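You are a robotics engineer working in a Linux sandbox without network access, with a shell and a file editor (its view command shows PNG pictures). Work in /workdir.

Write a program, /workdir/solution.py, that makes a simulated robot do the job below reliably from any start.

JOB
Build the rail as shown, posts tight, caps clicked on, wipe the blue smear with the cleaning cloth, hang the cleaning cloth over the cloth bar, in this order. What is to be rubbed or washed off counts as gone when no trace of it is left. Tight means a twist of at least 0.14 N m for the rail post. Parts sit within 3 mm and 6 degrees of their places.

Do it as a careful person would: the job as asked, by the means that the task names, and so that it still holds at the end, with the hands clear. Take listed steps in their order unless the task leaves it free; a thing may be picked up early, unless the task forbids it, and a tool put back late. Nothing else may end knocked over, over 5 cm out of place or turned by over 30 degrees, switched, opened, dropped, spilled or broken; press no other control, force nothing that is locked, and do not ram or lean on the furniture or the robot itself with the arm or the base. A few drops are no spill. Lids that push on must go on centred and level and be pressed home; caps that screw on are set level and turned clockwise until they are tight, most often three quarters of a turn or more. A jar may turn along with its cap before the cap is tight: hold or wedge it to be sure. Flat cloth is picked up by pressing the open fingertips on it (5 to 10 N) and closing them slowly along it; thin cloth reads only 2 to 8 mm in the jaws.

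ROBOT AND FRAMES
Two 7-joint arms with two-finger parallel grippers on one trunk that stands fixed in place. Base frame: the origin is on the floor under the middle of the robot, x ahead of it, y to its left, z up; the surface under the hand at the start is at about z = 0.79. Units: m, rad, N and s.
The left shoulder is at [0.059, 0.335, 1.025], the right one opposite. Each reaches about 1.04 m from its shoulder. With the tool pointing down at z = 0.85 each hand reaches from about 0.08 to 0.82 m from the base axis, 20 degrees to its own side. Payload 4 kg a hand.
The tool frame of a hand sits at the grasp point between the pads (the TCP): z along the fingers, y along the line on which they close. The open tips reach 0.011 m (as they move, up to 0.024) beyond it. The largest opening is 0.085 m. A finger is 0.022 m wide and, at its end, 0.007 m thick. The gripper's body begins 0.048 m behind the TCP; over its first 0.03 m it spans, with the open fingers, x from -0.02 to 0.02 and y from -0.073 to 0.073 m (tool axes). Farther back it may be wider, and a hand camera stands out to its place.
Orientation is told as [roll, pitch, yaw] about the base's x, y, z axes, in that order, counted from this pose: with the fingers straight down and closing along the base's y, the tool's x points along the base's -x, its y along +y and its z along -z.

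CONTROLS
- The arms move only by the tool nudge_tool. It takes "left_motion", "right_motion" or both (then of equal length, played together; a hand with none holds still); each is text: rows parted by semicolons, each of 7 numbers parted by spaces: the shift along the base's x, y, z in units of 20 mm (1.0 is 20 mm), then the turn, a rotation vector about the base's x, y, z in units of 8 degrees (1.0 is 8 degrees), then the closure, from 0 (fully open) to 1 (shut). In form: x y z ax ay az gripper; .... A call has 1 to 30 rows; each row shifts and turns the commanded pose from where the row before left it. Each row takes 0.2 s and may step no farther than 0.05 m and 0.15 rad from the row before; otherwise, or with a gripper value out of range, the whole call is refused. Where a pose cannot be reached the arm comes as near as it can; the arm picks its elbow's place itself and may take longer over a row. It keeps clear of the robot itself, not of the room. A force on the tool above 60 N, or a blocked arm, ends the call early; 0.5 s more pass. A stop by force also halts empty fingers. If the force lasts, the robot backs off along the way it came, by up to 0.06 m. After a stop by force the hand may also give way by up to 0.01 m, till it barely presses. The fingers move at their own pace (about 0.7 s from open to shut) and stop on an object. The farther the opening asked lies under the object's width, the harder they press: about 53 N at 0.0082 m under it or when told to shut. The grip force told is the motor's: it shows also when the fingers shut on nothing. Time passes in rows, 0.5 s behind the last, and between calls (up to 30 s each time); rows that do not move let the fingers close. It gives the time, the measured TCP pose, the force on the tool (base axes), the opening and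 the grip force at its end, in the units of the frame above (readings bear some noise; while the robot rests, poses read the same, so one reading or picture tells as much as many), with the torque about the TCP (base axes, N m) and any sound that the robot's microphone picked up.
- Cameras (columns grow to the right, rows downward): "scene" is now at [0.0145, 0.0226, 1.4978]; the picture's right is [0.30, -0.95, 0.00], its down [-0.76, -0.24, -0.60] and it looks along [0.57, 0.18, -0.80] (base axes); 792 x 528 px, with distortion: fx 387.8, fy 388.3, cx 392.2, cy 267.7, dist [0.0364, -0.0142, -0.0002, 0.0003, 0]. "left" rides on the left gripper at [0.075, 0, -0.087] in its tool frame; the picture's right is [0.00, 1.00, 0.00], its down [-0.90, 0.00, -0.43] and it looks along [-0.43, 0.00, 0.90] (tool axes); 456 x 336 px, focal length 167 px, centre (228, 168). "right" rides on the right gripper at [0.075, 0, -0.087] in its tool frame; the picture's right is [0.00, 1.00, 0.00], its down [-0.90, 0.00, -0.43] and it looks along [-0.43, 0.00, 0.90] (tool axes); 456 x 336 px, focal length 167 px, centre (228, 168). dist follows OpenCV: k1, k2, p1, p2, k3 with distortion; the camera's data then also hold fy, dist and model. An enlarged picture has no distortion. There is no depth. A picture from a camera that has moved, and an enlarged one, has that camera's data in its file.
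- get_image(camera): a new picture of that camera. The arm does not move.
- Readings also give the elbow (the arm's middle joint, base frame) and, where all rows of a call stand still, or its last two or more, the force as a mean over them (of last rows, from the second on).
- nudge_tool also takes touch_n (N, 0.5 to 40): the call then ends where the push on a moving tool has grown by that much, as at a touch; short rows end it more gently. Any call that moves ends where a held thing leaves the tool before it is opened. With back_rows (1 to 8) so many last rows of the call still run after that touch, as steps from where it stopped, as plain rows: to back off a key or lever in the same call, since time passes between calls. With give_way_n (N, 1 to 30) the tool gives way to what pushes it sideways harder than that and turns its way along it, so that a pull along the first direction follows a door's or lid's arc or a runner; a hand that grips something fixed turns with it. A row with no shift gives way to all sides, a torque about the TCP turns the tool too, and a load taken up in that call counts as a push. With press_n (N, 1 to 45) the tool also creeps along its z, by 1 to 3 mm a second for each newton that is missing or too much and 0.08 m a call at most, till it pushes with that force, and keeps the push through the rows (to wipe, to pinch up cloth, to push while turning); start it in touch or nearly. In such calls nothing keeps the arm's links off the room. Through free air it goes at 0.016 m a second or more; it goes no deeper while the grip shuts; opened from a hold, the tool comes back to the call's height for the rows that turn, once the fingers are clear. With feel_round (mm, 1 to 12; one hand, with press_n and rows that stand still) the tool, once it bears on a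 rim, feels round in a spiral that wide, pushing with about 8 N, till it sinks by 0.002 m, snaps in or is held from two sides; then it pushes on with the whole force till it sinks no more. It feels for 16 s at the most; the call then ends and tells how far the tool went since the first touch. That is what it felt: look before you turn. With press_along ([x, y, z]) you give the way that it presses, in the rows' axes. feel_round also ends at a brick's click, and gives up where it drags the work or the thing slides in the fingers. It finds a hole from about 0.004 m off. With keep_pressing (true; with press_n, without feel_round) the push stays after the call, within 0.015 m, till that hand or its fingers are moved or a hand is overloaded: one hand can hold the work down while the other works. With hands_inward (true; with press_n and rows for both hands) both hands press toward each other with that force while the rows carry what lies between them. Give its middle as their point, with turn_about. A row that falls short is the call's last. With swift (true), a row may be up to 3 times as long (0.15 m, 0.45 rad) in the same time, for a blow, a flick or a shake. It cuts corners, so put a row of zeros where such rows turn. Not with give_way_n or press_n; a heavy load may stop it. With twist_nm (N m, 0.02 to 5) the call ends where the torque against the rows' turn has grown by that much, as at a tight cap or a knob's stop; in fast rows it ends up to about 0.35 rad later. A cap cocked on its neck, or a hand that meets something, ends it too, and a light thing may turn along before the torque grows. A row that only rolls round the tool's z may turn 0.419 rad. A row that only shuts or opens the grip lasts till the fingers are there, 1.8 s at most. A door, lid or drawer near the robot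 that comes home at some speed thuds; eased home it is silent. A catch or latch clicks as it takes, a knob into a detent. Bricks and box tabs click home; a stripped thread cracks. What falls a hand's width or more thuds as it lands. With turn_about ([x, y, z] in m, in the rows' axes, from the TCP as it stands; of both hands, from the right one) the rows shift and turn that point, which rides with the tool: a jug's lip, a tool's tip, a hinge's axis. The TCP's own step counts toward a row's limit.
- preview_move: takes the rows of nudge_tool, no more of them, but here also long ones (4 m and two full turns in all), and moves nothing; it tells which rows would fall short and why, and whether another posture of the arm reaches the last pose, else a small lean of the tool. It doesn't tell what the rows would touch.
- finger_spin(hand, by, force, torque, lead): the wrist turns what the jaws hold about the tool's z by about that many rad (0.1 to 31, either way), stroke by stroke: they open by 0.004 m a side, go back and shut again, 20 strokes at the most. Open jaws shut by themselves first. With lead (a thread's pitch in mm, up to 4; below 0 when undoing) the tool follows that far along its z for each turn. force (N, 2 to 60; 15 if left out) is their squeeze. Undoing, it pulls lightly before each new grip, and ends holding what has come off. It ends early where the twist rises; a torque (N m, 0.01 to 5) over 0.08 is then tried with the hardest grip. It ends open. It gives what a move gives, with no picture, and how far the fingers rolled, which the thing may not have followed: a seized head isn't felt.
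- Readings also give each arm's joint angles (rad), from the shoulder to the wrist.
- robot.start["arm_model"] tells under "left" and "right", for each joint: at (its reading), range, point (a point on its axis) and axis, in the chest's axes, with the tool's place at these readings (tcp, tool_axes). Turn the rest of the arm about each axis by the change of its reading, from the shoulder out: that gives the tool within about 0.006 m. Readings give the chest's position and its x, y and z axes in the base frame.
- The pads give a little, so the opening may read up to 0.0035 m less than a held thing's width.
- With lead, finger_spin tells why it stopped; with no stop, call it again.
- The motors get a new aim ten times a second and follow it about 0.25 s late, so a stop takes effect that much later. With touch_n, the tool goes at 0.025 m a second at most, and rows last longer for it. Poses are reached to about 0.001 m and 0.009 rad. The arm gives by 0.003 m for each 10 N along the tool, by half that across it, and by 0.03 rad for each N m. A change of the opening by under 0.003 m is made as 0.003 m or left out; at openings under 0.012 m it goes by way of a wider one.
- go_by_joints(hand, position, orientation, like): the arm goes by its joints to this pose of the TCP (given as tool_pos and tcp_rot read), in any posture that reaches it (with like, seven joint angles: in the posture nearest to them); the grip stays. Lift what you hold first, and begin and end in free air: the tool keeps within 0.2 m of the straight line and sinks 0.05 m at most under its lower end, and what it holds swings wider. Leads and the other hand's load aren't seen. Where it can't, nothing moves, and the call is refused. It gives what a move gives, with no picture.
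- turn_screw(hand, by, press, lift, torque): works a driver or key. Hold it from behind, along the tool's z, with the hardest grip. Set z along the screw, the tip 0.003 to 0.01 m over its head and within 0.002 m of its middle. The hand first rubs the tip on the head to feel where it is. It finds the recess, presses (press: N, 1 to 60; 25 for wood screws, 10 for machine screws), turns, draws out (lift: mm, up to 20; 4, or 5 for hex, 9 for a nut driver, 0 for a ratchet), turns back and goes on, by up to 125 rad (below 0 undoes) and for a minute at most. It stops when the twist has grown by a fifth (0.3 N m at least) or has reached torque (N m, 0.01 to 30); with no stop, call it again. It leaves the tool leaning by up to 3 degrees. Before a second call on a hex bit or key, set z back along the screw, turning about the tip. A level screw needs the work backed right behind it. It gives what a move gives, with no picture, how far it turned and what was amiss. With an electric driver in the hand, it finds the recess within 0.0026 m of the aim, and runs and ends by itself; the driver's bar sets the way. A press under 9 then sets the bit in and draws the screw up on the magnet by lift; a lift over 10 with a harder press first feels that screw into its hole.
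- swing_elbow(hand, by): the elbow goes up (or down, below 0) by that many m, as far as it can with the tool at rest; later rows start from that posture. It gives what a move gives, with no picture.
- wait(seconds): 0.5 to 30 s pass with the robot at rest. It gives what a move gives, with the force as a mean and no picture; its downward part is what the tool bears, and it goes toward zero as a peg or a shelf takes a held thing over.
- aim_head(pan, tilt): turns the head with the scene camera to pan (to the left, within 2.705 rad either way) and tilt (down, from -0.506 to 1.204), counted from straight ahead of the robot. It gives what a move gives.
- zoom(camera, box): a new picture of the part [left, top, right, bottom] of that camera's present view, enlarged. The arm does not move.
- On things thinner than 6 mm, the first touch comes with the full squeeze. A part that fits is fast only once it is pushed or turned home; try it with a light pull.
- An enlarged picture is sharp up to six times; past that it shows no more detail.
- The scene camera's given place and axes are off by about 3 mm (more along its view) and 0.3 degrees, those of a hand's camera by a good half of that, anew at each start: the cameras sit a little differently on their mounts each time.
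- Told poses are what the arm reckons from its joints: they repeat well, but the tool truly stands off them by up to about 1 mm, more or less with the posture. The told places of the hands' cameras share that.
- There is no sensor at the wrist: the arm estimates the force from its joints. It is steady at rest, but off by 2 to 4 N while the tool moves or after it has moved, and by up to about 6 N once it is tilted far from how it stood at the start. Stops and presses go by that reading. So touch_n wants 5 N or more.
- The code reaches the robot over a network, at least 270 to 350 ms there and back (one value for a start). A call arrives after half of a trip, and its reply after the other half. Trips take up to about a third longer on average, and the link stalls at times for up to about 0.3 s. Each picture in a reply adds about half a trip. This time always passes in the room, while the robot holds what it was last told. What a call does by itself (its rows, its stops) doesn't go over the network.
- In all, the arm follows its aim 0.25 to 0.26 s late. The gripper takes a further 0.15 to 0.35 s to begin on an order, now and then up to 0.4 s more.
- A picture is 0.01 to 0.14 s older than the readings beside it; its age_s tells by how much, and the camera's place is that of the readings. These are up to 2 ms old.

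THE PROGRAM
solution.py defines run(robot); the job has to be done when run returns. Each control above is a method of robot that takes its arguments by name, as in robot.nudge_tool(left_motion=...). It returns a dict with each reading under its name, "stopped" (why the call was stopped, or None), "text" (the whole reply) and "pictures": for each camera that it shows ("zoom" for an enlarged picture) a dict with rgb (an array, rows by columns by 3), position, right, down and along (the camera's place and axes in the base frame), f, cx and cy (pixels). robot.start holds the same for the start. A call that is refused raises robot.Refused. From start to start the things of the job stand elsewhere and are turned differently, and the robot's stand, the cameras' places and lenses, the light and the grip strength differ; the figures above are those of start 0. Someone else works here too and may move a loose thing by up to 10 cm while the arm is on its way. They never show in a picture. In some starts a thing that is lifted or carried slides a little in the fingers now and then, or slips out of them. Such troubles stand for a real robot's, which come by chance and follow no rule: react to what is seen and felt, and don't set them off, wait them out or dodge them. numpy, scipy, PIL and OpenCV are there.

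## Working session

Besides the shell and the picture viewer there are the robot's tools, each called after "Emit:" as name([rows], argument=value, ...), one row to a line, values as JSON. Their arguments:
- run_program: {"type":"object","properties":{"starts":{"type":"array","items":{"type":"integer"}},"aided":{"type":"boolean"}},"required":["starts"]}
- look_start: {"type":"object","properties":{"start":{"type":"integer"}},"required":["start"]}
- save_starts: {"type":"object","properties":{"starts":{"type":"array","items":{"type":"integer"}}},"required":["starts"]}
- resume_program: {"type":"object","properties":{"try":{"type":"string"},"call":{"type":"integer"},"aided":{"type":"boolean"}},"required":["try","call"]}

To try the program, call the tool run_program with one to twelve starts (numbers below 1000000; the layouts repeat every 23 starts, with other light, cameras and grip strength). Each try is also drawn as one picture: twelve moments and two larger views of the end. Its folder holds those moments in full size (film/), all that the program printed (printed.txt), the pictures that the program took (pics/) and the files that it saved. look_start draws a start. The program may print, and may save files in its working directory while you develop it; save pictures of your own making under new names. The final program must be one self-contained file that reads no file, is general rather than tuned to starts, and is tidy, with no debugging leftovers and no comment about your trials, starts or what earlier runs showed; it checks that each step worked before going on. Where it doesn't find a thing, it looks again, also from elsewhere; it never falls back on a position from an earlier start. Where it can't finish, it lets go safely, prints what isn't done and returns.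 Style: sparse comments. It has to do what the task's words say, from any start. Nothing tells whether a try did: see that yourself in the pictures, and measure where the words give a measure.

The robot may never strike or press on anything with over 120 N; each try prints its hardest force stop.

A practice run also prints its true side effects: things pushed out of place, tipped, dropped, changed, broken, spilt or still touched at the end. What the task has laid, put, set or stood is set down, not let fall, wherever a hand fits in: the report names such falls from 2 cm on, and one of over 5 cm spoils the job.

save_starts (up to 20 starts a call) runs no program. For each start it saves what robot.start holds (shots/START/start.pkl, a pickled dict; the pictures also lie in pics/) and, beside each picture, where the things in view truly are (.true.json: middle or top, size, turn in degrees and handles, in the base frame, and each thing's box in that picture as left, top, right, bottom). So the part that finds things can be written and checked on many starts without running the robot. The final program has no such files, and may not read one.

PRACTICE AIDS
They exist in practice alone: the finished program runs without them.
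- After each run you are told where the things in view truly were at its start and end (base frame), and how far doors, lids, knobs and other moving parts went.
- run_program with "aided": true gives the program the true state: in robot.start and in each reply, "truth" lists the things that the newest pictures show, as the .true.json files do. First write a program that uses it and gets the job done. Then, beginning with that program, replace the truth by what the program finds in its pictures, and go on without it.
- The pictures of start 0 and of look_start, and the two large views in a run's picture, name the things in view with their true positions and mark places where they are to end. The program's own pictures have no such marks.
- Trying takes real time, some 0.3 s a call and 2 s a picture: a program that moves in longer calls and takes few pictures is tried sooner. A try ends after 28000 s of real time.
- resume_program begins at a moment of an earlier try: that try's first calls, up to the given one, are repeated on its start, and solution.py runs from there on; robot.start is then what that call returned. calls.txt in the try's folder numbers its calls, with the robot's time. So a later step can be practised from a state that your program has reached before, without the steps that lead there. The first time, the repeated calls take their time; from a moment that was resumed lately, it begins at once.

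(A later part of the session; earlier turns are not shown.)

```bash
cd /workdir; wc -l src/*.py dev.py; cat src/1_geometry.py src/4_robot.py
```

```text
  254 src/1_geometry.py
  179 src/2_vision.py
  133 src/3_search.py
  199 src/4_robot.py
  179 src/5_planning.py
  279 src/6_place.py
  205 src/7_build.py
  202 src/8_cloth.py
   24 src/9_main.py
   87 dev.py
 1741 total
"""Build the cloth rail, wipe the blue smear and hang the cloth over the bar."""
import itertools
from collections import namedtuple
from contextlib import suppress
from dataclasses import dataclass
from functools import lru_cache

import cv2
import numpy as np
from scipy import fft, ndimage
from scipy.spatial.transform import Rotation

X, Y, Z = np.eye(3)
TOOL_DOWN = np.diag([-1.0, 1.0, -1.0])

SHOULDER = {"left": np.array([0.059, 0.335, 1.025]), "right": np.array([0.059, -0.335, 1.025])}
UPPER_ARM, FOREARM, WRIST = 0.4208, 0.3143, 0.3095
FULL_OPENING = 0.085

COUNTER, BASIN_DECK = 0.79, 0.794
BOARD_THICK, FOOT_THICK, RECESS_FLOOR = 0.008, 0.014, 0.008
STUD_X, STUD_TOP, THREAD_LENGTH, THREAD_PITCH = 0.186, 0.028, 0.005, 1.25
POST_RADIUS, POST_BODY, POST_LENGTH, PIN_RADIUS = 0.0125, 0.18, 0.203, 0.004
BAR_RADIUS, EYE_RADIUS, CAP_RADIUS, CAP_HEIGHT = 0.006, 0.0125, 0.0123, 0.0168
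TRAY_WIDTH, TRAY_HEIGHT = 0.054, 0.018


# ---------------------------------------------------------------- geometry

def unit(v):
    return v / np.maximum(np.linalg.norm(v, axis=-1, keepdims=True), 1e-12)


def turn(vector):
    return Rotation.from_rotvec(vector).as_matrix()


def rotvec(matrix):
    return Rotation.from_matrix(matrix).as_rotvec()


def frame(position=(0, 0, 0), axes=np.eye(3)):
    pose = np.eye(4)
    pose[:3, :3], pose[:3, 3] = axes, position
    return pose


def inverse(pose):
    return frame(-pose[:3, :3].T @ pose[:3, 3], pose[:3, :3].T)


def apply(pose, points):
    return np.asarray(points) @ pose[:3, :3].T + pose[:3, 3]


def shifted(pose, by):
    return frame(pose[:3, 3] + by, pose[:3, :3])


def at_height(point, z):
    return np.array([point[0], point[1], z])


def apart(a, b):
    """Level distance between two points."""
    return float(np.hypot(a[0] - b[0], a[1] - b[1]))


def heading(v):
    return float(np.arctan2(v[1], v[0]))


def level(angle):
    return np.array([np.cos(angle), np.sin(angle), 0.0])


def angle_between(a, b):
    return float(np.arctan2(np.linalg.norm(np.cross(a, b)), a @ b))


def swing(a, b):
    """Rotation vector of the shortest turn from a to b."""
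    return unit(np.cross(a, b)) * angle_between(a, b)


def wrap(angle):
    return (angle + np.pi) % (2 * np.pi) - np.pi


def circle(radius, z=0.0, x=0.0, count=48):
    a = np.arange(count) * 2 * np.pi / count
    return np.column_stack([x + radius * np.cos(a), radius * np.sin(a), np.full(count, z)])


def rectangle(length, width, z, corner=0.0):
    points = []
    for k, (sx, sy) in enumerate([(1, 1), (-1, 1), (-1, -1), (1, -1)]):
        centre = np.array([sx * (length / 2 - corner), sy * (width / 2 - corner), z])
        points += [centre + corner * level((k + s) * np.pi / 2) for s in np.linspace(0, 1, 6 if corner else 1)]
    return np.array(points)


class Solid:
    """A box, or a cylinder about its own z."""

    def __init__(self, pose, half, is_round=False):
        self.pose, self.half, self.is_round = pose, np.asarray(half, float), is_round

    def moved(self, pose):
        return Solid(pose @ self.pose, self.half, self.is_round)

    def local(self, points):
        return (points - self.pose[:3, 3]) @ self.pose[:3, :3]

    def distance(self, points):
        q = np.abs(self.local(points))
        if self.is_round:
            q[..., 0], q[..., 1] = np.hypot(q[..., 0], q[..., 1]), 0
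        q -= self.half
        outside = np.maximum(q, 0)
        inside = np.minimum(np.maximum(np.maximum(q[..., 0], q[..., 1]), q[..., 2]), 0)
        return np.sqrt(np.einsum("...i,...i", outside, outside)) + inside

    def hides(self, eye, points, grow=0.0):
        origin, half = self.local(eye), self.half + grow
        ray = self.local(points) - origin + 1e-12
        a, b = (-half - origin) / ray, (half - origin) / ray
        enter, leave = np.minimum(a, b).max(-1), np.maximum(a, b).min(-1)
        if self.is_round:
            square = ray[..., 0] ** 2 + ray[..., 1] ** 2
            middle = -(ray[..., :2] @ origin[:2]) / square
            root = np.sqrt(np.maximum(middle ** 2 - (origin[:2] @ origin[:2] - half[0] ** 2) / square, 0))
            enter, leave = np.maximum(enter, middle - root), np.minimum(leave, middle + root)
        return (enter < leave) & (leave > 0) & (enter < 1)

    def corners(self):
        if self.is_round:
            return apply(self.pose, np.vstack([circle(self.half[0], s * self.half[2]) for s in (-1, 1)]))
        return apply(self.pose, np.array(list(itertools.product((-1, 1), repeat=3))) * self.half)

    def surface(self, spacing):
        axes = [np.linspace(-h, h, int(2 * h / spacing) + 2) for h in self.half]
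        if self.is_round:
            count = max(6, int(2 * np.pi * self.half[0] / spacing))
            return apply(self.pose, np.vstack([circle(self.half[0], z, count=count) for z in axes[2]]))
        grid = np.stack(np.meshgrid(*axes), -1).reshape(-1, 3)
        return apply(self.pose, grid[(np.abs(grid) > self.half - 1e-9).any(1)])


def box(x, y, z):
    low, high = np.array([x, y, z], float).T
    return Solid(frame((low + high) / 2), np.abs(high - low) / 2)


def slab(length, width, low, high):
    return box((-length / 2, length / 2), (-width / 2, width / 2), (low, high))


def rod(a, b, radius):
    a, b = np.asarray(a, float), np.asarray(b, float)
    return Solid(frame((a + b) / 2, turn(swing(Z, unit(b - a)))), (radius, radius, np.linalg.norm(b - a) / 2), True)


class Shape:
    """How a thing looks: its solids, rims as (loop, side it is seen from), and sights as (point, radius) to zoom on."""

    def __init__(self, name, solids, rims, sights, hulls=None):
        self.name, self.solids, self.rims, self.sights = name, solids, rims, sights
        self.hulls = [s.corners() for s in solids] if hulls is None else hulls
        self.corners = np.vstack([s.corners() for s in solids])
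        self.middle = solids[0].pose[:3, 3]

    def at(self, pose):
        return [s.moved(pose) for s in self.solids]

    def joined(self, other, pose):
        rims = [(apply(pose, loop), side) for loop, side in other.rims]
        hulls = [apply(pose, hull) for hull in other.hulls]
        return Shape(self.name, self.solids + other.at(pose), self.rims + rims, self.sights, self.hulls + hulls)


# ---------------------------------------------------------------- models of the things and of the hand

STUDS = (-STUD_X, STUD_X)
FOOT = Shape("rail foot",
             [slab(0.412, 0.096, 0, FOOT_THICK)] + [rod((x, 0, FOOT_THICK), (x, 0, STUD_TOP), 0.004) for x in STUDS],
             [(rectangle(0.412, 0.096, FOOT_THICK), 1), (rectangle(0.264, 0.058, FOOT_THICK), 1)],
             [((x, 0, FOOT_THICK), 0.09) for x in (-0.14, 0.14)])
TRAY = Shape("drip tray", [slab(0.26, TRAY_WIDTH, 0, TRAY_HEIGHT)],
             [(rectangle(0.26, TRAY_WIDTH, TRAY_HEIGHT, 0.008), 1), (rectangle(0.255, 0.049, TRAY_HEIGHT, 0.006), 1)],
             [((x, 0, 0.01), 0.065) for x in (-0.09, 0.09)], hulls=[])
POST = Shape("rail post", [rod(0 * Z, POST_BODY * Z, POST_RADIUS), rod(POST_BODY * Z, POST_LENGTH * Z, PIN_RADIUS)],
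             [(circle(0.0118, POST_BODY), 1), (circle(0.003, POST_LENGTH), 1), (circle(0.0118), -1)],
             [(0.025 * Z, 0.045), (0.18 * Z, 0.035)],
             [np.vstack([circle(POST_RADIUS, z) for z in (0.0007, POST_BODY - 0.0007)]),
              np.vstack([circle(PIN_RADIUS, z) for z in (POST_BODY, POST_LENGTH - 0.001)] + [circle(0.003, POST_LENGTH)])])
BAR = Shape("cloth bar",
            [rod(-0.176 * X, 0.176 * X, BAR_RADIUS)] + [rod((x, 0, -0.006), (x, 0, 0.006), EYE_RADIUS) for x in STUDS],
            [(circle(r, side * 0.006, x), side) for r in (EYE_RADIUS, 0.0056) for side in (-1, 1) for x in STUDS],
            [(x * X, 0.04) for x in STUDS])
CAP = Shape("end cap", [rod(-CAP_HEIGHT / 2 * Z, CAP_HEIGHT / 2 * Z, CAP_RADIUS)],
            [], [(0 * Z, 0.035)],
            [np.vstack([circle(CAP_RADIUS, -CAP_HEIGHT / 2)]
                       + [circle(0.01 + 0.0023 * np.cos(a), 0.0061 + 0.0023 * np.sin(a))
                          for a in np.linspace(0, np.pi / 2, 4)])])
CAP_HOLE = Shape("cap's hole", CAP.solids, [(circle(0.0053, -CAP_HEIGHT / 2), -1)], [], hulls=[])
BOARD = Shape("parts board", [slab(0.41, 0.19, 0, BOARD_THICK - 0.0005)], [(rectangle(0.409, 0.189, BOARD_THICK), 1)],
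              [(x * X, 0.13) for x in (-0.11, 0.11)])

# What stands on and round the board, in its frame: pegs, cradles, the leaflet and the toiletries behind.
PEGS = ((0.14, 0.058, 0), (0.07, 0.058, 0))
BOARD_FITTINGS = ([rod(peg, at_height(peg, 0.022), 0.005) for peg in PEGS]
                  + [box((x - 0.006, x + 0.006), (-0.091, -0.049), (0, 0.022)) for x in (-0.115, 0.115)]
                  + [box((-0.66, -0.212), (-0.115, 0.09), (0, 0.268)), box((-0.7, -0.06), (0.155, 0.33), (0, 0.05)),
                     box((-0.7, -0.06), (0.33, 0.6), (0, 0.3))])

# The furniture, from the middle of the basin: counter top, rims, tap, walls and cabinet.
BASIN_OUTLINE = rectangle(0.478, 0.817, 0.02)
COUNTER_TOP = box((-0.503, 0.245), (-0.166, 1.3), (-0.3, 0))
FURNITURE = [COUNTER_TOP, slab(0.478, 0.817, 0, BASIN_DECK - COUNTER),
             box((-0.239, -0.187), (-0.408, 0.408), (0, 0.026)), box((0.12, 0.239), (-0.408, 0.408), (0, 0.026)),
             box((-0.239, 0.239), (0.36, 0.408), (0, 0.026)), box((-0.239, 0.239), (-0.408, -0.34), (0, 0.026)),
             box((0.02, 0.239), (0.05, 0.12), (0, 0.2)), box((0.2, 0.5), (-0.5, 1.3), (0, 1.2)),
             box((-0.8, 0.3), (-0.7, -0.415), (-0.8, 1.2))]


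def tip_reach(opening):
    """How far the fingertips stand beyond the TCP."""
    return float(np.sqrt(0.0571 ** 2 - (opening / 2 - 0.006) ** 2)) - 0.0331


def finger_solids(opening):
    tip, inner = tip_reach(opening), opening / 2
    return [box((-0.011, 0.011), (s * inner, s * (inner + thick)), (tip - 0.038, tip - back))
            for s in (-1, 1) for thick, back in ((0.007, 0), (0.014, 0.008))]


def hand_solids(opening):
    tip, inner = tip_reach(opening), opening / 2
    links = [box((-0.018, 0.018), (s * inner / 2, s * outer), (-0.095, front)) for s in (-1, 1)
             for outer, front in ((inner + 0.033, tip - 0.04), (0.05 + inner / 2, -0.05))]
    return links + [box((-0.02, 0.02), (-0.04, 0.04), (-0.1, -0.048)), rod(-0.095 * Z, -0.26 * Z, 0.039),
                    box((-0.056, -0.03), (-0.022, 0.022), (-0.118, -0.08)),
                    box((0.03, 0.078), (-0.047, 0.047), (-0.165, -0.14)), rod(-0.255 * Z, -0.36 * Z, 0.065)]


CAMERA_BLOCK = box((0.05, 0.098), (-0.014, 0.014), (-0.12, -0.078))


@lru_cache(maxsize=None)
def hand_points(opening):
    """Points on the hand's surface, in tool axes."""
    return np.vstack([s.surface(0.006) for s in finger_solids(opening)]
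                     + [s.surface(0.016) for s in hand_solids(opening) + [CAMERA_BLOCK]])


# ---------------------------------------------------------------- the robot

class Setback(Exception):
    """A step did not go as planned and has to be taken up afresh."""


def persist(step, is_done, recover, tries):
    """Repeat a step till it is done, recovering from setbacks; raise the last of them if it never is."""
    reason = "it took too many tries"
    for _ in range(tries):
        if is_done():
            return
        try:
            step()
        except Setback as setback:
            reason = str(setback)
            with suppress(Setback):
                recover()
    if not is_done():
        raise Setback(reason)


def attitude(facing, lean=0.0):
    """Tool axes with the camera's side turned to `facing`, and the wrist leaning away from that side."""
    return turn(facing * Z) @ turn(-lean * Y) @ np.diag([1.0, -1.0, -1.0])


def bearing_from(side, point):
    return heading(np.asarray(point) - SHOULDER[side])


def posture(side, pose):
    """Stretch, forearm twist, wrist bend and tool roll of the elbow-up arm at a tool pose."""
    reach = apply(pose, -WRIST * Z) - SHOULDER[side]
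    stretch, along = np.linalg.norm(reach), unit(reach)
    elbow_axis = unit(np.cross(Z, along))
    cosine = np.clip((UPPER_ARM ** 2 + stretch ** 2 - FOREARM ** 2) / (2 * UPPER_ARM * stretch), -1, 1)
    forearm = unit(reach - UPPER_ARM * (cosine * along + np.sqrt(1 - cosine ** 2) * np.cross(along, elbow_axis)))
    hinge = unit(np.cross(forearm, pose[:3, 2]))
    roll = np.arctan2(pose[:3, 0] @ hinge, -pose[:3, 1] @ hinge)
    return stretch, angle_between(hinge, elbow_axis), angle_between(forearm, pose[:3, 2]), roll


def strain(side, pose):
    """0 where the arm is at ease, 1 where one of its joints comes near its limit."""
    stretch, twist, bend, roll = posture(side, pose)
    return max(0.0, (stretch - 0.62) / 0.095, (0.36 - stretch) / 0.09, (twist - 1.2) / 0.9, (bend - 1.6) / 0.35,
               (0.7 - bend) / 0.45, (abs(roll) - 1.7) / 1.15) ** 2


def route(side, waypoints, step, first_roll=None):
    """Poses along the waypoints, turning the way that keeps the last joint inside its range."""
    keys = []
    for pose in waypoints:
        tilt = swing(-Z, pose[:3, 2])
        roll = posture(side, pose)[3] if keys or first_roll is None else first_roll
        about = bearing_from(side, apply(pose, -WRIST * Z)) + roll
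        keys.append(np.array([*pose[:3, 3], *tilt, about + wrap(heading(turn(-tilt) @ pose[:3, 0]) - about)]))
    poses = waypoints[:1]
    for a, b in zip(keys, keys[1:]):
        count = int(max(np.linalg.norm((b - a)[:3]) / step, np.linalg.norm((b - a)[3:]) / 0.12)) + 1
        poses += [frame(key[:3], turn(key[3:6]) @ attitude(key[6])) for key in np.linspace(a, b, count + 1)[1:]]
    return poses


class Hand:
    def __init__(self, rig, side):
        self.rig, self.side = rig, side
        self.closure = 0.0
        self.part = self.hold = None

    def reading(self, name):
        return np.asarray(self.rig.state[f"{self.side}_{name}"], float)

    @property
    def pose(self):
        axes = Rotation.from_euler("xyz", self.reading("tcp_rot")).as_matrix() @ TOOL_DOWN
        return frame(self.reading("tool_pos"), axes)

    @property
    def opening(self):
        return float(np.clip(self.reading("width"), 0, FULL_OPENING))

    def solids(self):
        tool, elbow, shoulder = self.pose, self.reading("elbow"), SHOULDER[self.side]
        arm = [rod(shoulder - 0.3 * Z, shoulder + 0.05 * Z, 0.06), rod(elbow, apply(tool, -WRIST * Z), 0.055),
               rod(shoulder, elbow + 0.05 * unit(elbow - shoulder), 0.07)]
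        return arm + [s.moved(tool) for s in finger_solids(self.opening) + hand_solids(self.opening)]

    def upright(self, position, roll=0.0, lean=0.0):
        return frame(position, attitude(bearing_from(self.side, position) + roll, lean))

    def route(self, waypoints, step):
        roll = self.reading("joint angles")[6] * (-1 if self.side == "left" else 1)
        return route(self.side, [self.pose] + list(waypoints), step, roll)

    def nudge(self, steps, **options):
        """Play (shift, turn) steps; tells whether they ended at the touch asked for."""
        for k in range(0, len(steps), 30):
            rows = [[*np.divide(shift, 0.02), *np.degrees(twist) / 8, self.closure] for shift, twist in steps[k:k + 30]]
            motion = "; ".join(" ".join(f"{value:.5f}" for value in row) for row in rows)
            stopped = self.rig.call("nudge_tool", **{f"{self.side}_motion": motion}, **options)["stopped"]
            if stopped and "as was asked" in stopped:
                return True
            if stopped:
                raise Setback(stopped)
        return False

    def follow(self, *waypoints, step=0.03, **options):
        poses = self.route(waypoints, step)
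        steps = [(b[:3, 3] - a[:3, 3], rotvec(b[:3, :3] @ a[:3, :3].T)) for a, b in zip(poses, poses[1:])]
        return self.nudge(steps, **options)

    def move(self, *waypoints, step=0.03):
        self.follow(*waypoints, step=step)
        for allowed in (0.003, 0.008):
            miss = inverse(self.pose) @ waypoints[-1]
            if np.linalg.norm(miss[:3, 3]) + 0.1 * np.linalg.norm(rotvec(miss[:3, :3])) < allowed:
                return
            self.follow(waypoints[-1], step=0.01)
        raise Setback(f"the {self.side} hand did not get where it was sent")

    def shift(self, by, step=0.01, **options):
        count = int(np.linalg.norm(by) / step) + 1
        return self.nudge([(np.divide(by, count), 0 * Z)] * count, **options)

    def stand(self, rows=1, **options):
        self.nudge([(0 * Z, 0 * Z)] * rows, **options)

    def settle(self, goal, points=(0 * Z,)):
        """Trim the pose till the given points of the tool stand over the places that the goal gives them."""
        for allowed in np.linspace(0.0003, 0.0006, 7):
            miss = apply(goal, points) - apply(self.pose, points)
            twist = rotvec(goal[:3, :3] @ self.pose[:3, :3].T)
            if np.abs(miss * (1, 1, 0.3)).max() < allowed and np.linalg.norm(twist) < 0.015:
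                return
            if len(points) == 1 and np.linalg.norm(twist) < 0.01:
                twist = 0 * Z
            lever = self.pose[:3, :3] @ np.mean(points, 0)
            self.nudge([(0.7 * (miss.mean(0) - np.cross(twist, lever)), 0.7 * twist)])

    def open_to(self, opening):
        closure = float(np.clip(1 - opening / FULL_OPENING, 0, 1))
        if closure != self.closure:
            self.closure = closure
            self.stand()


class Rig:
    """The robot: its latest readings, its hands and its cameras."""

    def __init__(self, robot):
        self.robot, self.state, self.snaps = robot, dict(robot.start), 0
        self.hands = {side: Hand(self, side) for side in SHOULDER}
        self.lenses, self.mounts, self.corrections = {}, {}, {}
        for camera in ("scene", "left", "right"):
            self.corrections[camera] = np.eye(4)
            self.learn(camera)

    def call(self, name, **arguments):
        try:
            reply = getattr(self.robot, name)(**arguments)
        except self.robot.Refused as refusal:
            raise Setback(f"{name} was refused: {refusal}") from None
        self.state.update(reply)
        self.snaps += any("heard" in line and ("snap" in line or "click" in line) for line in reply["text"].split("\n"))
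        return reply

    def carrier(self, camera):
        return self.hands[camera].pose if camera in self.hands else np.eye(4)

    def learn(self, camera):
        self.lenses[camera] = View(self.call("get_image", camera=camera)["pictures"][camera], np.eye(4), ())
        self.mounts[camera] = inverse(self.carrier(camera)) @ self.lenses[camera].told

    def aim_head(self, pan, tilt):
        self.call("aim_head", pan=pan, tilt=tilt)
        self.learn("scene")

    def look(self, camera, point, radius):
        """A list with an enlarged view of the space round a point, or an empty one where the camera can't see it."""
        lens, pose = self.lenses[camera], self.carrier(camera) @ self.mounts[camera]
        blockers = [solid for hand in self.hands.values() for solid in hand.solids()]
        local = apply(inverse(pose), point)
        if local[2] < 0.03:
            return []
        size = np.array(lens.rgb.shape[1::-1], float)
        centre = lens.centre + lens.f * local[:2] / local[2]
        if (centre < 0).any() or (centre > size).any():
            return []
        half = size * np.clip(lens.f[1] * radius * np.linalg.norm(local) / local[2] ** 2 / size[1], 1 / 12, 1 / 2)
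        centre = np.clip(centre, half, size - half)
        corners = np.clip([centre - half, centre + half], 0, size).ravel().tolist()
        return [View(self.call("zoom", camera=camera, box=corners)["pictures"]["zoom"], self.corrections[camera], blockers)]

    def watch(self, camera, shape, pose):
        return [view for point, radius in shape.sights for view in self.look(camera, apply(pose, point), radius)]
```

```bash
cd /workdir; cat src/2_vision.py src/3_search.py src/5_planning.py
```

```text
# ---------------------------------------------------------------- pictures and model fitting

Fit = namedtuple("Fit", "pose quality support evidence")
AIM_DOUBT = 0.001


class View:
    """An undistorted picture with its camera, and the parts of the robot that may block it."""

    def __init__(self, picture, correction, blockers):
        self.rgb, self.blockers, self.correction = picture["rgb"], blockers, correction
        axes = np.column_stack([picture[k] for k in ("right", "down", "along")])
        self.told = frame(picture["position"], turn(rotvec(axes)))
        self.f = np.array([picture["f"], picture.get("fy", picture["f"])])
        self.centre = np.array([picture["cx"], picture["cy"]]) - 0.5
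        self.tone = cv2.GaussianBlur(np.sqrt(self.rgb.astype(np.float32) + 4), (0, 0), 0.9)

    @property
    def pose(self):
        return self.told @ self.correction

    @property
    def eye(self):
        return self.pose[:3, 3]

    def project(self, points):
        local = apply(inverse(self.pose), points)
        return self.centre + self.f * local[..., :2] / np.maximum(local[..., 2:], 1e-3)

    def shows(self, points, blockers=()):
        uv, eye = self.project(points), self.eye
        seen = ((uv > 2) & (uv < np.array(self.rgb.shape[1::-1]) - 3)).all(-1)
        for solids, doubt in ((self.blockers, 0.008), (blockers, 0.0)):
            for solid in solids:
                seen[seen] = ~solid.hides(eye, points[seen], doubt * np.linalg.norm(solid.pose[:3, 3] - eye))
        return seen

    def read(self, image, points):
        return lookup(image, self.project(points))


def lookup(image, uv):
    return cv2.remap(image, uv.astype(np.float32), None, cv2.INTER_LINEAR, borderMode=cv2.BORDER_REPLICATE)


def outline(shape, pose, view, blockers=(), spacing=5.0):
    """Points on the edges of a shape that the view should show, and their normals in the picture."""
    loops = [apply(pose, loop) for loop, side in shape.rims
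             if side * unit(view.eye - apply(pose, loop[0])) @ pose[:3, 2] > 0.15]
    for cloud in shape.hulls:
        cloud = apply(pose, cloud)
        loops.append(cloud[cv2.convexHull(view.project(cloud).astype(np.float32), returnPoints=False)[:, 0]])
    points, normals = [np.zeros((0, 3))], [np.zeros((0, 2))]
    for loop in loops:
        loop = np.vstack([loop, loop[:1]])
        steps = np.diff(view.project(loop), axis=0)
        run = np.concatenate([[0], np.cumsum(np.minimum(np.linalg.norm(steps, axis=1), 1500))])
        at = np.arange(spacing / 2, run[-1], spacing)
        points.append(np.column_stack([np.interp(at, run, loop[:, k]) for k in range(3)]))
        normals.append(unit(steps[np.searchsorted(run, at) - 1])[:, ::-1] * (1, -1))
    points, normals = np.vstack(points), np.vstack(normals)
    seen = view.shows(points, blockers)
    for solid in shape.at(pose) if len(shape.solids) > 1 else ():
        seen &= ~solid.hides(view.eye, points, -0.0004)
    return points[seen], normals[seen]


class Edges:
    """The picture's edges that lie within reach of a shape's outline; offsets are metres at the shape."""

    def __init__(self, shape, pose, view, reach, blockers=()):
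        self.points, normals = outline(shape, pose, view, blockers)
        self.local = apply(inverse(view.pose), self.points)
        self.pixel = self.local[:, 2] / view.f[0]
        self.slope = np.column_stack([normals, -(normals * self.local[:, :2]).sum(1) / self.local[:, 2]])
        self.gradient = self.slope @ view.pose[:3, :3].T
        self.offsets = self.strength = np.zeros((0, 6))
        if not len(self.points):
            return
        half = int(np.clip(reach / np.median(self.pixel), 6, 70))
        across = np.arange(-half - 2, half + 3)
        uv = view.project(self.points)[:, None] + across[:, None] * normals[:, None]
        along = normals[:, None, ::-1] * (1, -1)
        profile = sum(lookup(view.tone, uv + k * along) for k in (-2.5, -1.25, 0, 1.25, 2.5))
        step = np.linalg.norm(profile[:, 2:] - profile[:, :-2], axis=2)
        before, peak, after = step[:, :-2], step[:, 1:-1], step[:, 2:]
        floor = 3.5 * np.percentile(step, 30) + 0.15
        strength = np.where((peak > before) & (peak >= after), peak ** 2 / (peak ** 2 + floor ** 2), 0)
        strength *= np.sqrt(peak / (ndimage.maximum_filter1d(peak, 9, axis=1) + 1e-6))
        place = across[2:-2] + 0.5 * (before - after) / np.minimum(before - 2 * peak + after, -1e-6)
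        best = np.argsort(-strength, axis=1)[:, :6]
        self.strength = np.take_along_axis(strength, best, 1)
        self.offsets = np.clip(np.take_along_axis(place, best, 1), -99, 99) * self.pixel[:, None]

    def jacobian(self, about):
        """Change of the offsets with a shift and turn of the shape in the given frame."""
        axes = about[:3, :3]
        return np.hstack([self.gradient @ axes, np.cross(self.points - about[:3, 3], self.gradient) @ axes])


def descend(changes, widths, jacobian, offsets, strength, spread, so_far):
    """Pull each of several trial changes onto the edges near it; gives them with each point's match."""
    outer = (jacobian[:, :, None] * jacobian[:, None]).reshape(len(jacobian), -1)
    for width in widths:
        miss = offsets[:, None] - (changes @ jacobian.T).astype(np.float32)
        matches = strength[:, None] / (1 + miss * miss / np.float32(3 * width ** 2)) ** 2
        match, share = matches.max(0), matches * matches
        pull = (match * (share * miss).sum(0) / (share.sum(0) + 1e-20)) @ jacobian - 9 * (changes + so_far) / spread ** 2
        stiffness = (match @ outer).reshape(-1, len(spread), len(spread)) + np.diag(9 / spread ** 2)
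        changes = changes + np.linalg.solve(stiffness, pull[..., None])[..., 0]
    return changes, match


def solve(jacobian, edges, spread, so_far, explore):
    """The change of the unknowns that lays most of the outline on edges, and how well each point then lies on one."""
    fine = np.maximum(1.1 * np.concatenate([e.pixel for e in edges]), 0.0004)[:, None]
    offsets = np.ascontiguousarray((np.vstack([e.offsets for e in edges]) / fine).T, np.float32)
    strength = np.ascontiguousarray(np.vstack([e.strength for e in edges]).T, np.float32)
    jacobian, best = jacobian / fine, np.zeros((4, len(spread)))
    rng = np.random.default_rng(len(fine))
    for scale in (1.0, 0.6, 0.3) if explore else ():
        some = np.sort(rng.permutation(len(fine))[:300])
        trials = np.vstack([best, np.repeat(best, 15, 0) + explore * scale * spread * rng.standard_normal((60, len(spread)))])
        trials, match = descend(trials, (4, 3, 2, 1.5, 1.5, 1.2, 1.2), jacobian[some], offsets.take(some, 1),
                                strength.take(some, 1), spread, so_far)
        best = trials[np.argsort(0.002 * (((trials + so_far) / spread) ** 2).sum(1) - match.mean(1))[:4]]
    best, match = descend(best[:1], (1.5, 1.2, 1, 1, 1, 1), jacobian, offsets, strength, spread, so_far)
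    return best[0], match[0]


def fit(shape, pose, views, spread, about=None, blockers=()):
    """Refine a pose on the views' edges. spread: its doubt in x, y, z and about them, in the frame `about`."""
    about = frame(apply(pose, shape.middle)) if about is None else about
    size = np.linalg.norm(apply(pose, shape.corners) - about[:3, 3], axis=1).max()
    # Each camera place may be a little off, so each gets a small shift of its own.
    eyes, eye_of = np.unique(np.reshape([view.eye.round(2) for view in views], (-1, 3)), axis=0, return_inverse=True)
    slack = np.repeat(AIM_DOUBT * np.linalg.norm(eyes - about[:3, 3], axis=1), 3)
    spread, so_far = np.concatenate([np.maximum(spread, 1e-5), slack]), np.zeros(6 + len(slack))
    for explore in (1.0, 0.7, 0.3, 0):
        reach = 0.002 + 2 * explore * np.hypot(spread[:3].max(), size * spread[3:6].max())
        edges = [Edges(shape, shifted(pose, so_far[6 + 3 * k:9 + 3 * k]), view, reach, blockers)
                 for view, k in zip(views, eye_of.ravel())]
        if sum(len(e.points) for e in edges) < 15:
            return Fit(pose, 0.0, 0.0, 0.0)
        rows = [np.hstack([e.jacobian(about), np.kron(np.eye(len(eyes))[k], e.gradient)])
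                for e, k in zip(edges, eye_of.ravel())]
        change, match = solve(np.vstack(rows), edges, spread, so_far, explore)
        moved = about @ frame(change[:3], turn(change[3:6]))
        pose, about = moved @ inverse(about) @ pose, frame(moved[:3, 3], about[:3, :3])
        so_far += change
    # The quality is that of the worst-supported axis, so a long thing can't pass on its long edges alone.
    bearing = (np.vstack([e.gradient for e in edges]) @ pose[:3, :3]) ** 2
    quality = ((match @ bearing + 5 * match.mean()) / (bearing.sum(0) + 5)).min()
    return Fit(pose, float(quality), float(match.mean()), float((match - 0.3).sum()))


def fit_camera(things, views, spread, loose=False):
    """Correct the camera that took the views, in place; with loose, the things' places are fitted along."""
    poses = [pose for _, pose in things]
    spread = np.concatenate([spread] + [np.array([0.004, 0.004, 0.02]) * (1 if loose else 0.03)] * len(things))
    so_far = np.zeros(len(spread))
    for explore in (1.0, 0.4, 0, 0):
        edges, rows = [], []
        for view, k in itertools.product(views, range(len(things))):
            others = [s for j, (shape, _) in enumerate(things) if j != k for s in shape.at(poses[j])]
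            found = Edges(things[k][0], poses[k], view, 0.003 + 4 * explore * spread[0], others)
            row = np.zeros((len(found.points), len(spread)))
            row[:, :3], row[:, 3:6] = -found.slope, -np.cross(found.local, found.slope)
            row[:, 6 + 3 * k:9 + 3 * k] = found.jacobian(frame(poses[k][:3, 3]))[:, [0, 1, 5]]
            edges.append(found)
            rows.append(row)
        change, match = solve(np.vstack(rows), edges, spread, so_far, explore)
        views[0].correction[:] = views[0].correction @ frame(change[:3], turn(change[3:6]))
        poses = [frame(pose[:3, 3] + (dx, dy, 0), turn(angle * Z) @ pose[:3, :3])
                 for pose, (dx, dy, angle) in zip(poses, change[6:].reshape(-1, 3))]
        so_far += change
    return poses, float(match.mean())


# ---------------------------------------------------------------- searching the counter

CELL = 0.002
WORKTOP = ((0.16, 0.76), (-0.48, 0.8))
LYING = turn(np.pi / 2 * Y)


def plan_grid(area, z):
    xs, ys = (np.arange(low, high, CELL) for low, high in area)
    return np.stack(np.broadcast_arrays(xs[:, None], ys[None], z), -1)


def plan_view(view, grid, blockers=()):
    """The picture as seen from above on a level grid, and where it shows that grid."""
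    seen = view.shows(grid[1::3, 1::3], blockers).astype(np.uint8)
    seen = cv2.resize(seen, grid.shape[1::-1], interpolation=cv2.INTER_NEAREST)
    return view.read(view.tone, grid), ndimage.binary_erosion(seen, iterations=2, border_value=1)


def edge_field(views, grid, blockers):
    """Direction of the edges on a grid as a doubled angle, largest on a clear edge."""
    total, count = np.zeros(grid.shape[:2], np.complex64), 0.2
    for view in views:
        image, seen = plan_view(view, grid, blockers)
        if seen.any():
            field = ((cv2.Scharr(image, -1, 0, 1) + 1j * cv2.Scharr(image, -1, 1, 0)) ** 2).sum(-1)
            size = np.abs(field)
            total -= seen * field / (ndimage.maximum_filter(size, 3) + 16 * np.percentile(size[seen], 30) + 1)
        count = count + seen
    return ndimage.gaussian_filter((total / count).astype(np.complex64), 0.7)


def peaks(score, count):
    rows, columns = np.nonzero((score == ndimage.maximum_filter(score, 15)) & (score > 0))
    order = np.argsort(-score[rows, columns])[:count]
    return list(zip(rows[order], columns[order]))


def search(loops, z, views, count, blockers=(), turns=(-np.pi, 0), area=WORKTOP):
    """The level poses at height z at which the loops lie best on edges; each side of a loop counts the same."""
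    size = max(np.linalg.norm(loop[:, :2], axis=1).max() for loop in loops)
    grid = plan_grid([(low - size, high + size) for low, high in area], z + loops[0][0, 2])
    field = edge_field(views, grid, blockers)
    padded = [fft.next_fast_len(n) for n in field.shape]
    spectrum = fft.fft2(field, padded)
    points, weights = [], []
    for loop in loops:
        corners = np.append(loop[:, 0] + 1j * loop[:, 1], loop[0, 0] + 1j * loop[0, 1]) / CELL
        at = np.linspace(0, len(loop), 960, endpoint=False)
        points.append(np.interp(at, np.arange(len(corners)), corners))
        weights.append(np.exp(2j * np.angle(np.diff(corners)))[at.astype(int)])
    points, weights = np.concatenate(points), np.concatenate(weights)
    margin = int(size / CELL)
    inner = np.s_[margin:field.shape[0] - margin, margin:field.shape[1] - margin]
    best, best_angle = np.zeros((2,) + field[inner].shape)
    for angle in np.arange(turns[0], turns[1] + 1e-6, 2 * CELL / size):
        template, placed = np.zeros(padded, np.complex64), np.round(points * np.exp(1j * angle))
        np.add.at(template, (placed.real.astype(int), placed.imag.astype(int)), weights * np.exp(2j * angle))
        score = fft.ifft2(spectrum * fft.fft2(template).conj()).real[inner] / len(weights)
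        best_angle[score > best] = angle
        best = np.maximum(best, score)
    return [frame(at_height(grid[inner][k], z), turn(best_angle[k] * Z)) for k in peaks(best, count)]


def standing_posts(views, count, blockers):
    """Places from which two upright edges rise, a post's width apart, to a round top."""
    top = COUNTER + BOARD_THICK / 2 + POST_BODY
    grid = plan_grid(WORKTOP, top)
    places, total = grid[..., 0] + 1j * grid[..., 1], 0
    for view in views:
        field = edge_field([view], grid, blockers)
        field, nadir = np.dstack([field.real, field.imag]), view.eye[0] + 1j * view.eye[1]
        outward = np.exp(1j * np.angle(places - nadir))
        samples = [(places + POST_RADIUS * way, 1j * way) for way in np.exp(2j * np.pi * np.arange(12) / 12)]
        for z, side in itertools.product(np.linspace(COUNTER + 0.02, top, 8), (-1j, 1j)):
            shrink = (view.eye[2] - top) / (view.eye[2] - z)
            samples.append((nadir + (places + side * outward * POST_RADIUS - nadir) * shrink, outward))
        for place, way in samples:
            cell = (place - places[0, 0]) / CELL
            found = lookup(field, np.dstack([cell.imag, cell.real]))
            total = total + ((found[..., 0] - 1j * found[..., 1]) * way ** 2).real
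    return [frame(grid[k] - POST_BODY * Z) for k in peaks(total, count)]


def dark_spots(views, count, blockers):
    """Places where something of a cap's size is darker than what surrounds it."""
    grid = plan_grid(WORKTOP, COUNTER + 0.013)
    total, seen_by = 0, 1.0
    for view in views:
        image, seen = plan_view(view, grid, blockers)
        light = np.log(image.mean(-1))
        soft = cv2.GaussianBlur(light, (0, 0), 1.5)
        ring = np.sort([np.roll(soft, np.round(p[:2] / CELL).astype(int), (0, 1)) for p in circle(0.024, count=12)], 0)
        total = total + seen * np.clip(ring[1] - cv2.GaussianBlur(light, (0, 0), 3), -0.1, 0.3)
        seen_by = seen_by + seen
    return [frame(grid[k]) for k in peaks(cv2.GaussianBlur(total / seen_by, (0, 0), 1.5) - 0.02, count)]


def guesses(shape, views, blockers):
    """Poses at which the views may show a thing of this shape."""
    rest = COUNTER + BOARD_THICK
    if shape is CAP:
        return dark_spots(views, 14, blockers)
    if shape is POST:
        body, pin = rectangle(POST_BODY, 2 * POST_RADIUS, 0), rectangle(POST_LENGTH - POST_BODY, 2 * PIN_RADIUS, 0)
        loops = [body + POST_BODY / 2 * X] * 3 + [pin + (POST_BODY + POST_LENGTH) / 2 * X]
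        lying = search(loops, rest + POST_RADIUS, views, 8, blockers, (-np.pi, np.pi))
        return standing_posts(views, 5, blockers) + [pose @ frame(axes=LYING) for pose in lying]
    if shape is BAR:
        eyes = [loop for loop, side in BAR.rims if side > 0]
        return [pose for z in (rest + 0.016, rest + 0.003)
                for pose in search(eyes + [rectangle(0.352, 2 * BAR_RADIUS, 0)], z, views, 3, blockers)]
    if shape is TRAY:
        return search([rectangle(0.26, TRAY_WIDTH, TRAY_HEIGHT)], rest, views, 5, blockers)
    return search([loop for loop, _ in shape.rims[:2]], COUNTER, views, 4, blockers)


def recognise(shape, guess, views, blockers=()):
    """The best fit of a loose thing near a rough pose; a cap is tried every way up."""
    if shape is not CAP:
        about = frame(apply(guess, shape.middle), guess[:3, :3])
        tilt = {BAR: (0.2, 0.02, 0.02), TRAY: (0.05, 0.02, 0.02), POST: (0.03, 0.03, 0)}[shape]
        return max((fit(shape, guess, views, (doubt,) * 3 + tilt, about, blockers) for doubt in (0.003, 0.005, 0.009)),
                   key=lambda found: found.quality)
    tilts = [0 * X] + [tilt * level(k * np.pi / 3) for tilt in (0.6, 1.4) for k in range(6)]
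    starts = [frame(guess[:3, 3], turn(tilt)) for tilt in tilts]
    rough = max((fit(CAP, pose, views, (0.004, 0.004, 0.004, 0.25, 0.25, 0), pose, blockers) for pose in starts),
                key=lambda found: found.evidence).pose
    ends = [fit(CAP, pose, views, (0.001, 0.001, 0.001, 0.08, 0.08, 0), pose, blockers)
            for pose in (rough, rough @ frame(axes=turn(np.pi * X)))]
    return max(ends, key=lambda end: fit(CAP_HOLE, end.pose, views, (0.0005,) * 3 + (0,) * 3, None, blockers).evidence)


# ---------------------------------------------------------------- planning

@dataclass
class Handling:
    width: float        # between the pads
    squeeze: float      # the opening to ask for
    axis: np.ndarray    # the jaws close across it
    spots: list         # (point, cost) of the places to grip
    depth: float        # how far the tips reach past the spot
    play: tuple         # how far it may shift and turn in the jaws, in tool axes
    mouths: list        # the points that have to meet its seat
    entry: float        # how far it slides onto the seat


HANDLING = {
    TRAY: Handling(TRAY_WIDTH, TRAY_WIDTH - 0.004, X, [((x, 0, 0.014), 25 * abs(x)) for x in np.linspace(-0.09, 0.09, 7)],
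                   0.0055, (0.003, 0.0005, 0.002, 0.01, 0.03, 0.005), [-0.13 * X, 0.13 * X], FOOT_THICK - RECESS_FLOOR),
    POST: Handling(2 * POST_RADIUS, 0.0, Z, [(0.16 * Z, 0.0), (0.135 * Z, 0.1)],
                   0.01, (0.002, 0.0005, 0.003, 0.005, 0.03, 0.005), [0 * Z], 0.009),
    BAR: Handling(2 * BAR_RADIUS, 0.0, X, [(x * X, 60 * abs(x)) for x in np.linspace(-0.04, 0.04, 5)],
                  0.012, (0.003, 0.0005, 0.002, 0.05, 0.02, 0.004), [(x, 0, -0.006) for x in STUDS], 0.023),
    CAP: Handling(2 * CAP_RADIUS, 0.0, Z, [(0 * Z, 0.0)],
                  0.0055, (0.002, 0.0005, 0.002, 0.02, 0.08, 0.02), [-CAP_HEIGHT / 2 * Z], 0.009),
}
LEANS = (0.0, 0.2, 0.4, 0.6, 0.8, 0.95, -0.3, -0.55)
FACINGS = np.arange(24) * np.pi / 12
JAW_PLAY = 0.016
LOOK_HEIGHT = 1.09


def clearance(obstacles, points):
    middle = (points.min(0) + points.max(0)) / 2
    reach = np.linalg.norm(points.max(0) - middle) + 0.03
    return min([0.03] + [s.distance(points).min() for s in obstacles if s.distance(middle) < reach])


def crowding(obstacles, pose, opening):
    """A cost for how little the hand may be off sideways before it meets something."""
    points = apply(pose, hand_points(round(opening, 3)))
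    gap = clearance(obstacles, points)
    if gap > 0.01 or gap < 0.0012:
        return 0.0 if gap > 0.01 else np.inf
    for slack, cost in ((0.009, 0.0), (0.004, 0.7), (0.0015, 2.0)):
        if all(clearance(obstacles, points + slack * way) > 0.0012 for way in (X, -X, Y, -Y)):
            return cost
    return np.inf


def cheapest(options, extra, enough=np.inf):
    """The (cost, option) with the least cost once the extra, which is slow to work out, is added."""
    best = (np.inf, None)
    for cost, option in sorted(options, key=lambda pair: pair[0]):
        if cost >= best[0] or enough <= 0:
            break
        cost += extra(option)
        enough -= cost < np.inf
        if cost < best[0]:
            best = (cost, option)
    return best


def effort(side, *poses):
    """A cost for working at these tool poses; infinite where the arm can't."""
    worst = max(strain(side, pose) for pose in poses)
    return np.inf if worst > 1 else 1.5 * worst + 0.1 * abs(posture(side, poses[0])[3])


def tilt_of(pose):
    return angle_between(pose[:3, 2], Z)


def backed_off(shape, grip):
    return shifted(grip, -grip[:3, 2] * (0.07 if shape is POST else 0.05))


def grips(shape, pose):
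    """(cost, tool pose) for closing the jaws level across a part."""
    how = HANDLING[shape]
    axis = pose[:3, :3] @ how.axis
    if abs(axis[2]) > 0.99:
        facings = [(facing, 0.0) for facing in FACINGS]
    else:
        skews = (0.0, -0.3, 0.3) if shape is CAP else (0.0,)
        facings = [(heading(axis) + half + skew, 3 * abs(skew)) for half in (0, np.pi) for skew in skews]
    for (facing, skew_cost), lean, (spot, spot_cost), share in itertools.product(facings, LEANS, how.spots, (1, 0.65, 0.3)):
        axes = attitude(facing, lean)
        position = apply(pose, spot) + axes[:, 2] * (share * how.depth - tip_reach(how.width))
        yield skew_cost + spot_cost + abs(lean) + 3 * (1 - share), frame(position, axes)


def twins(shape, pose):
    """The poses in which a part looks the same."""
    if shape is BAR:
        return [pose @ frame(axes=turn(np.pi * axis)) for axis in (0 * X, X, Y, Z)]
    return [pose @ frame(axes=turn(angle * Z)) for angle in ((0, np.pi) if shape is TRAY else FACINGS)]


def nearest_twin(shape, pose, like):
    if shape in (POST, CAP):
        return frame(pose[:3, 3], turn(swing(like[:3, 2], pose[:3, 2])) @ like[:3, :3])
    return max(twins(shape, pose), key=lambda twin: np.trace(twin[:3, :3].T @ like[:3, :3]))


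def centred(shape, hold):
    """A part's pose in the tool once the jaws have centred it and laid its axis along the pads."""
    axis, pads = hold[:3, :3] @ HANDLING[shape].axis, frame(0.012 * Z)
    hold = pads @ frame(axes=turn(swing(axis, axis * (1, 0, 1)))) @ inverse(pads) @ hold
    return shifted(hold, -apply(hold, shape.middle)[1] * Y)


def plan_release(side, shape, grip, hold, goals, obstacles):
    """The (cost, tool pose) that best brings a part, held so in the tool, to one of the (cost, pose) goals."""
    options, roll = [], posture(side, grip)[3]
    for cost, goal in goals:
        release = goal @ inverse(hold)
        if release[2, 2] < 0.1:
            cost += effort(side, release, shifted(release, 0.045 * Z)) + 0.15 * abs(posture(side, release)[3] - roll)
            options.append((cost, release))
    return cheapest(options, lambda release: crowding(obstacles, release, HANDLING[shape].width + JAW_PLAY))


def plan_grip(side, shape, pose, goals_for, obstacles):
    """The (cost, tool pose) of the best grip on a part; goals_for tells where it may go in a given hold."""
    width = HANDLING[shape].width

    def extra(grip):
        cost, hold = crowding(obstacles, grip, width + JAW_PLAY), inverse(grip) @ pose
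        if cost == np.inf or clearance(shape.at(hold), hand_points(round(width + JAW_PLAY, 3))) < 0.002:
            return np.inf
        cost += crowding(obstacles, grip, width) + crowding(obstacles, backed_off(shape, grip), width + JAW_PLAY)
        return cost + plan_release(side, shape, grip, hold, goals_for(hold), obstacles)[0]

    return cheapest([(cost + effort(side, grip, backed_off(shape, grip)), grip) for cost, grip in grips(shape, pose)],
                    extra, enough=25)


def plan_route(hand, goal, obstacles, is_over_counter):
    """Waypoints that take a hand to a goal clear of the obstacles; a part is carried low, over the counter."""
    start, body = hand.pose, hand_points(round(hand.opening, 2))
    if hand.part:
        body = np.vstack([body] + [solid.surface(0.008) for solid in hand.part.shape.at(hand.hold)])
    ends = [(pose[:3, 3], clearance(obstacles, apply(pose, body))) for pose in (start, goal)]
    most_strain = max(1.15, strain(hand.side, start) + 0.1)

    def raised(pose, z):
        return shifted(pose, max(z - pose[2, 3], 0) * Z)

    def cost(waypoints):
        path = np.array([pose[:3, 3] for pose in [start] + waypoints])
        legs = np.diff(path, axis=0)
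        total = np.linalg.norm(legs, axis=1).sum() + 0.01 * len(waypoints)
        if hand.part:
            total += 25 * np.linalg.norm(legs[:, :2], axis=1) @ (path[:-1, 2] + legs[:, 2] / 2 - path[:, 2].min())
            total += sum(not is_over_counter(point) for point in path)
        return total

    def blocked(waypoints, margin):
        poses = hand.route(waypoints, 0.015)
        for k in np.argsort(np.arange(len(poses)) * 0.618 % 1):
            needed = min([margin] + [gap - 0.003 + 0.2 * apart(poses[k][:3, 3], end) for end, gap in ends])
            if clearance(obstacles, apply(poses[k], body)) < needed or strain(hand.side, poses[k]) > most_strain:
                return np.inf
        return 0.0

    options = [[goal]]
    for z in min(start[2, 3], goal[2, 3]) + np.array([0, 0.025, 0.06, 0.12, 0.18, 0.24, 0.3]):
        options.append([raised(start, z), raised(goal, z), goal])
        for radius, way in itertools.product((0.06, 0.11, 0.18), FACINGS[::3]):
            via = frame(at_height(goal[:3, 3] + radius * level(way), z), goal[:3, :3])
            options.append([raised(start, z), via, raised(via, goal[2, 3]), raised(goal, z), goal])
            options.append([raised(start, z), shifted(raised(start, z), radius * level(way)), raised(goal, z), goal])
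    options = [(cost(waypoints), waypoints) for waypoints in options]
    for margin in (0.016, 0.004):
        waypoints = cheapest(options, lambda option: blocked(option, margin))[1]
        if waypoints:
            return waypoints
    raise Setback(f"the {hand.side} hand finds no free way")
```

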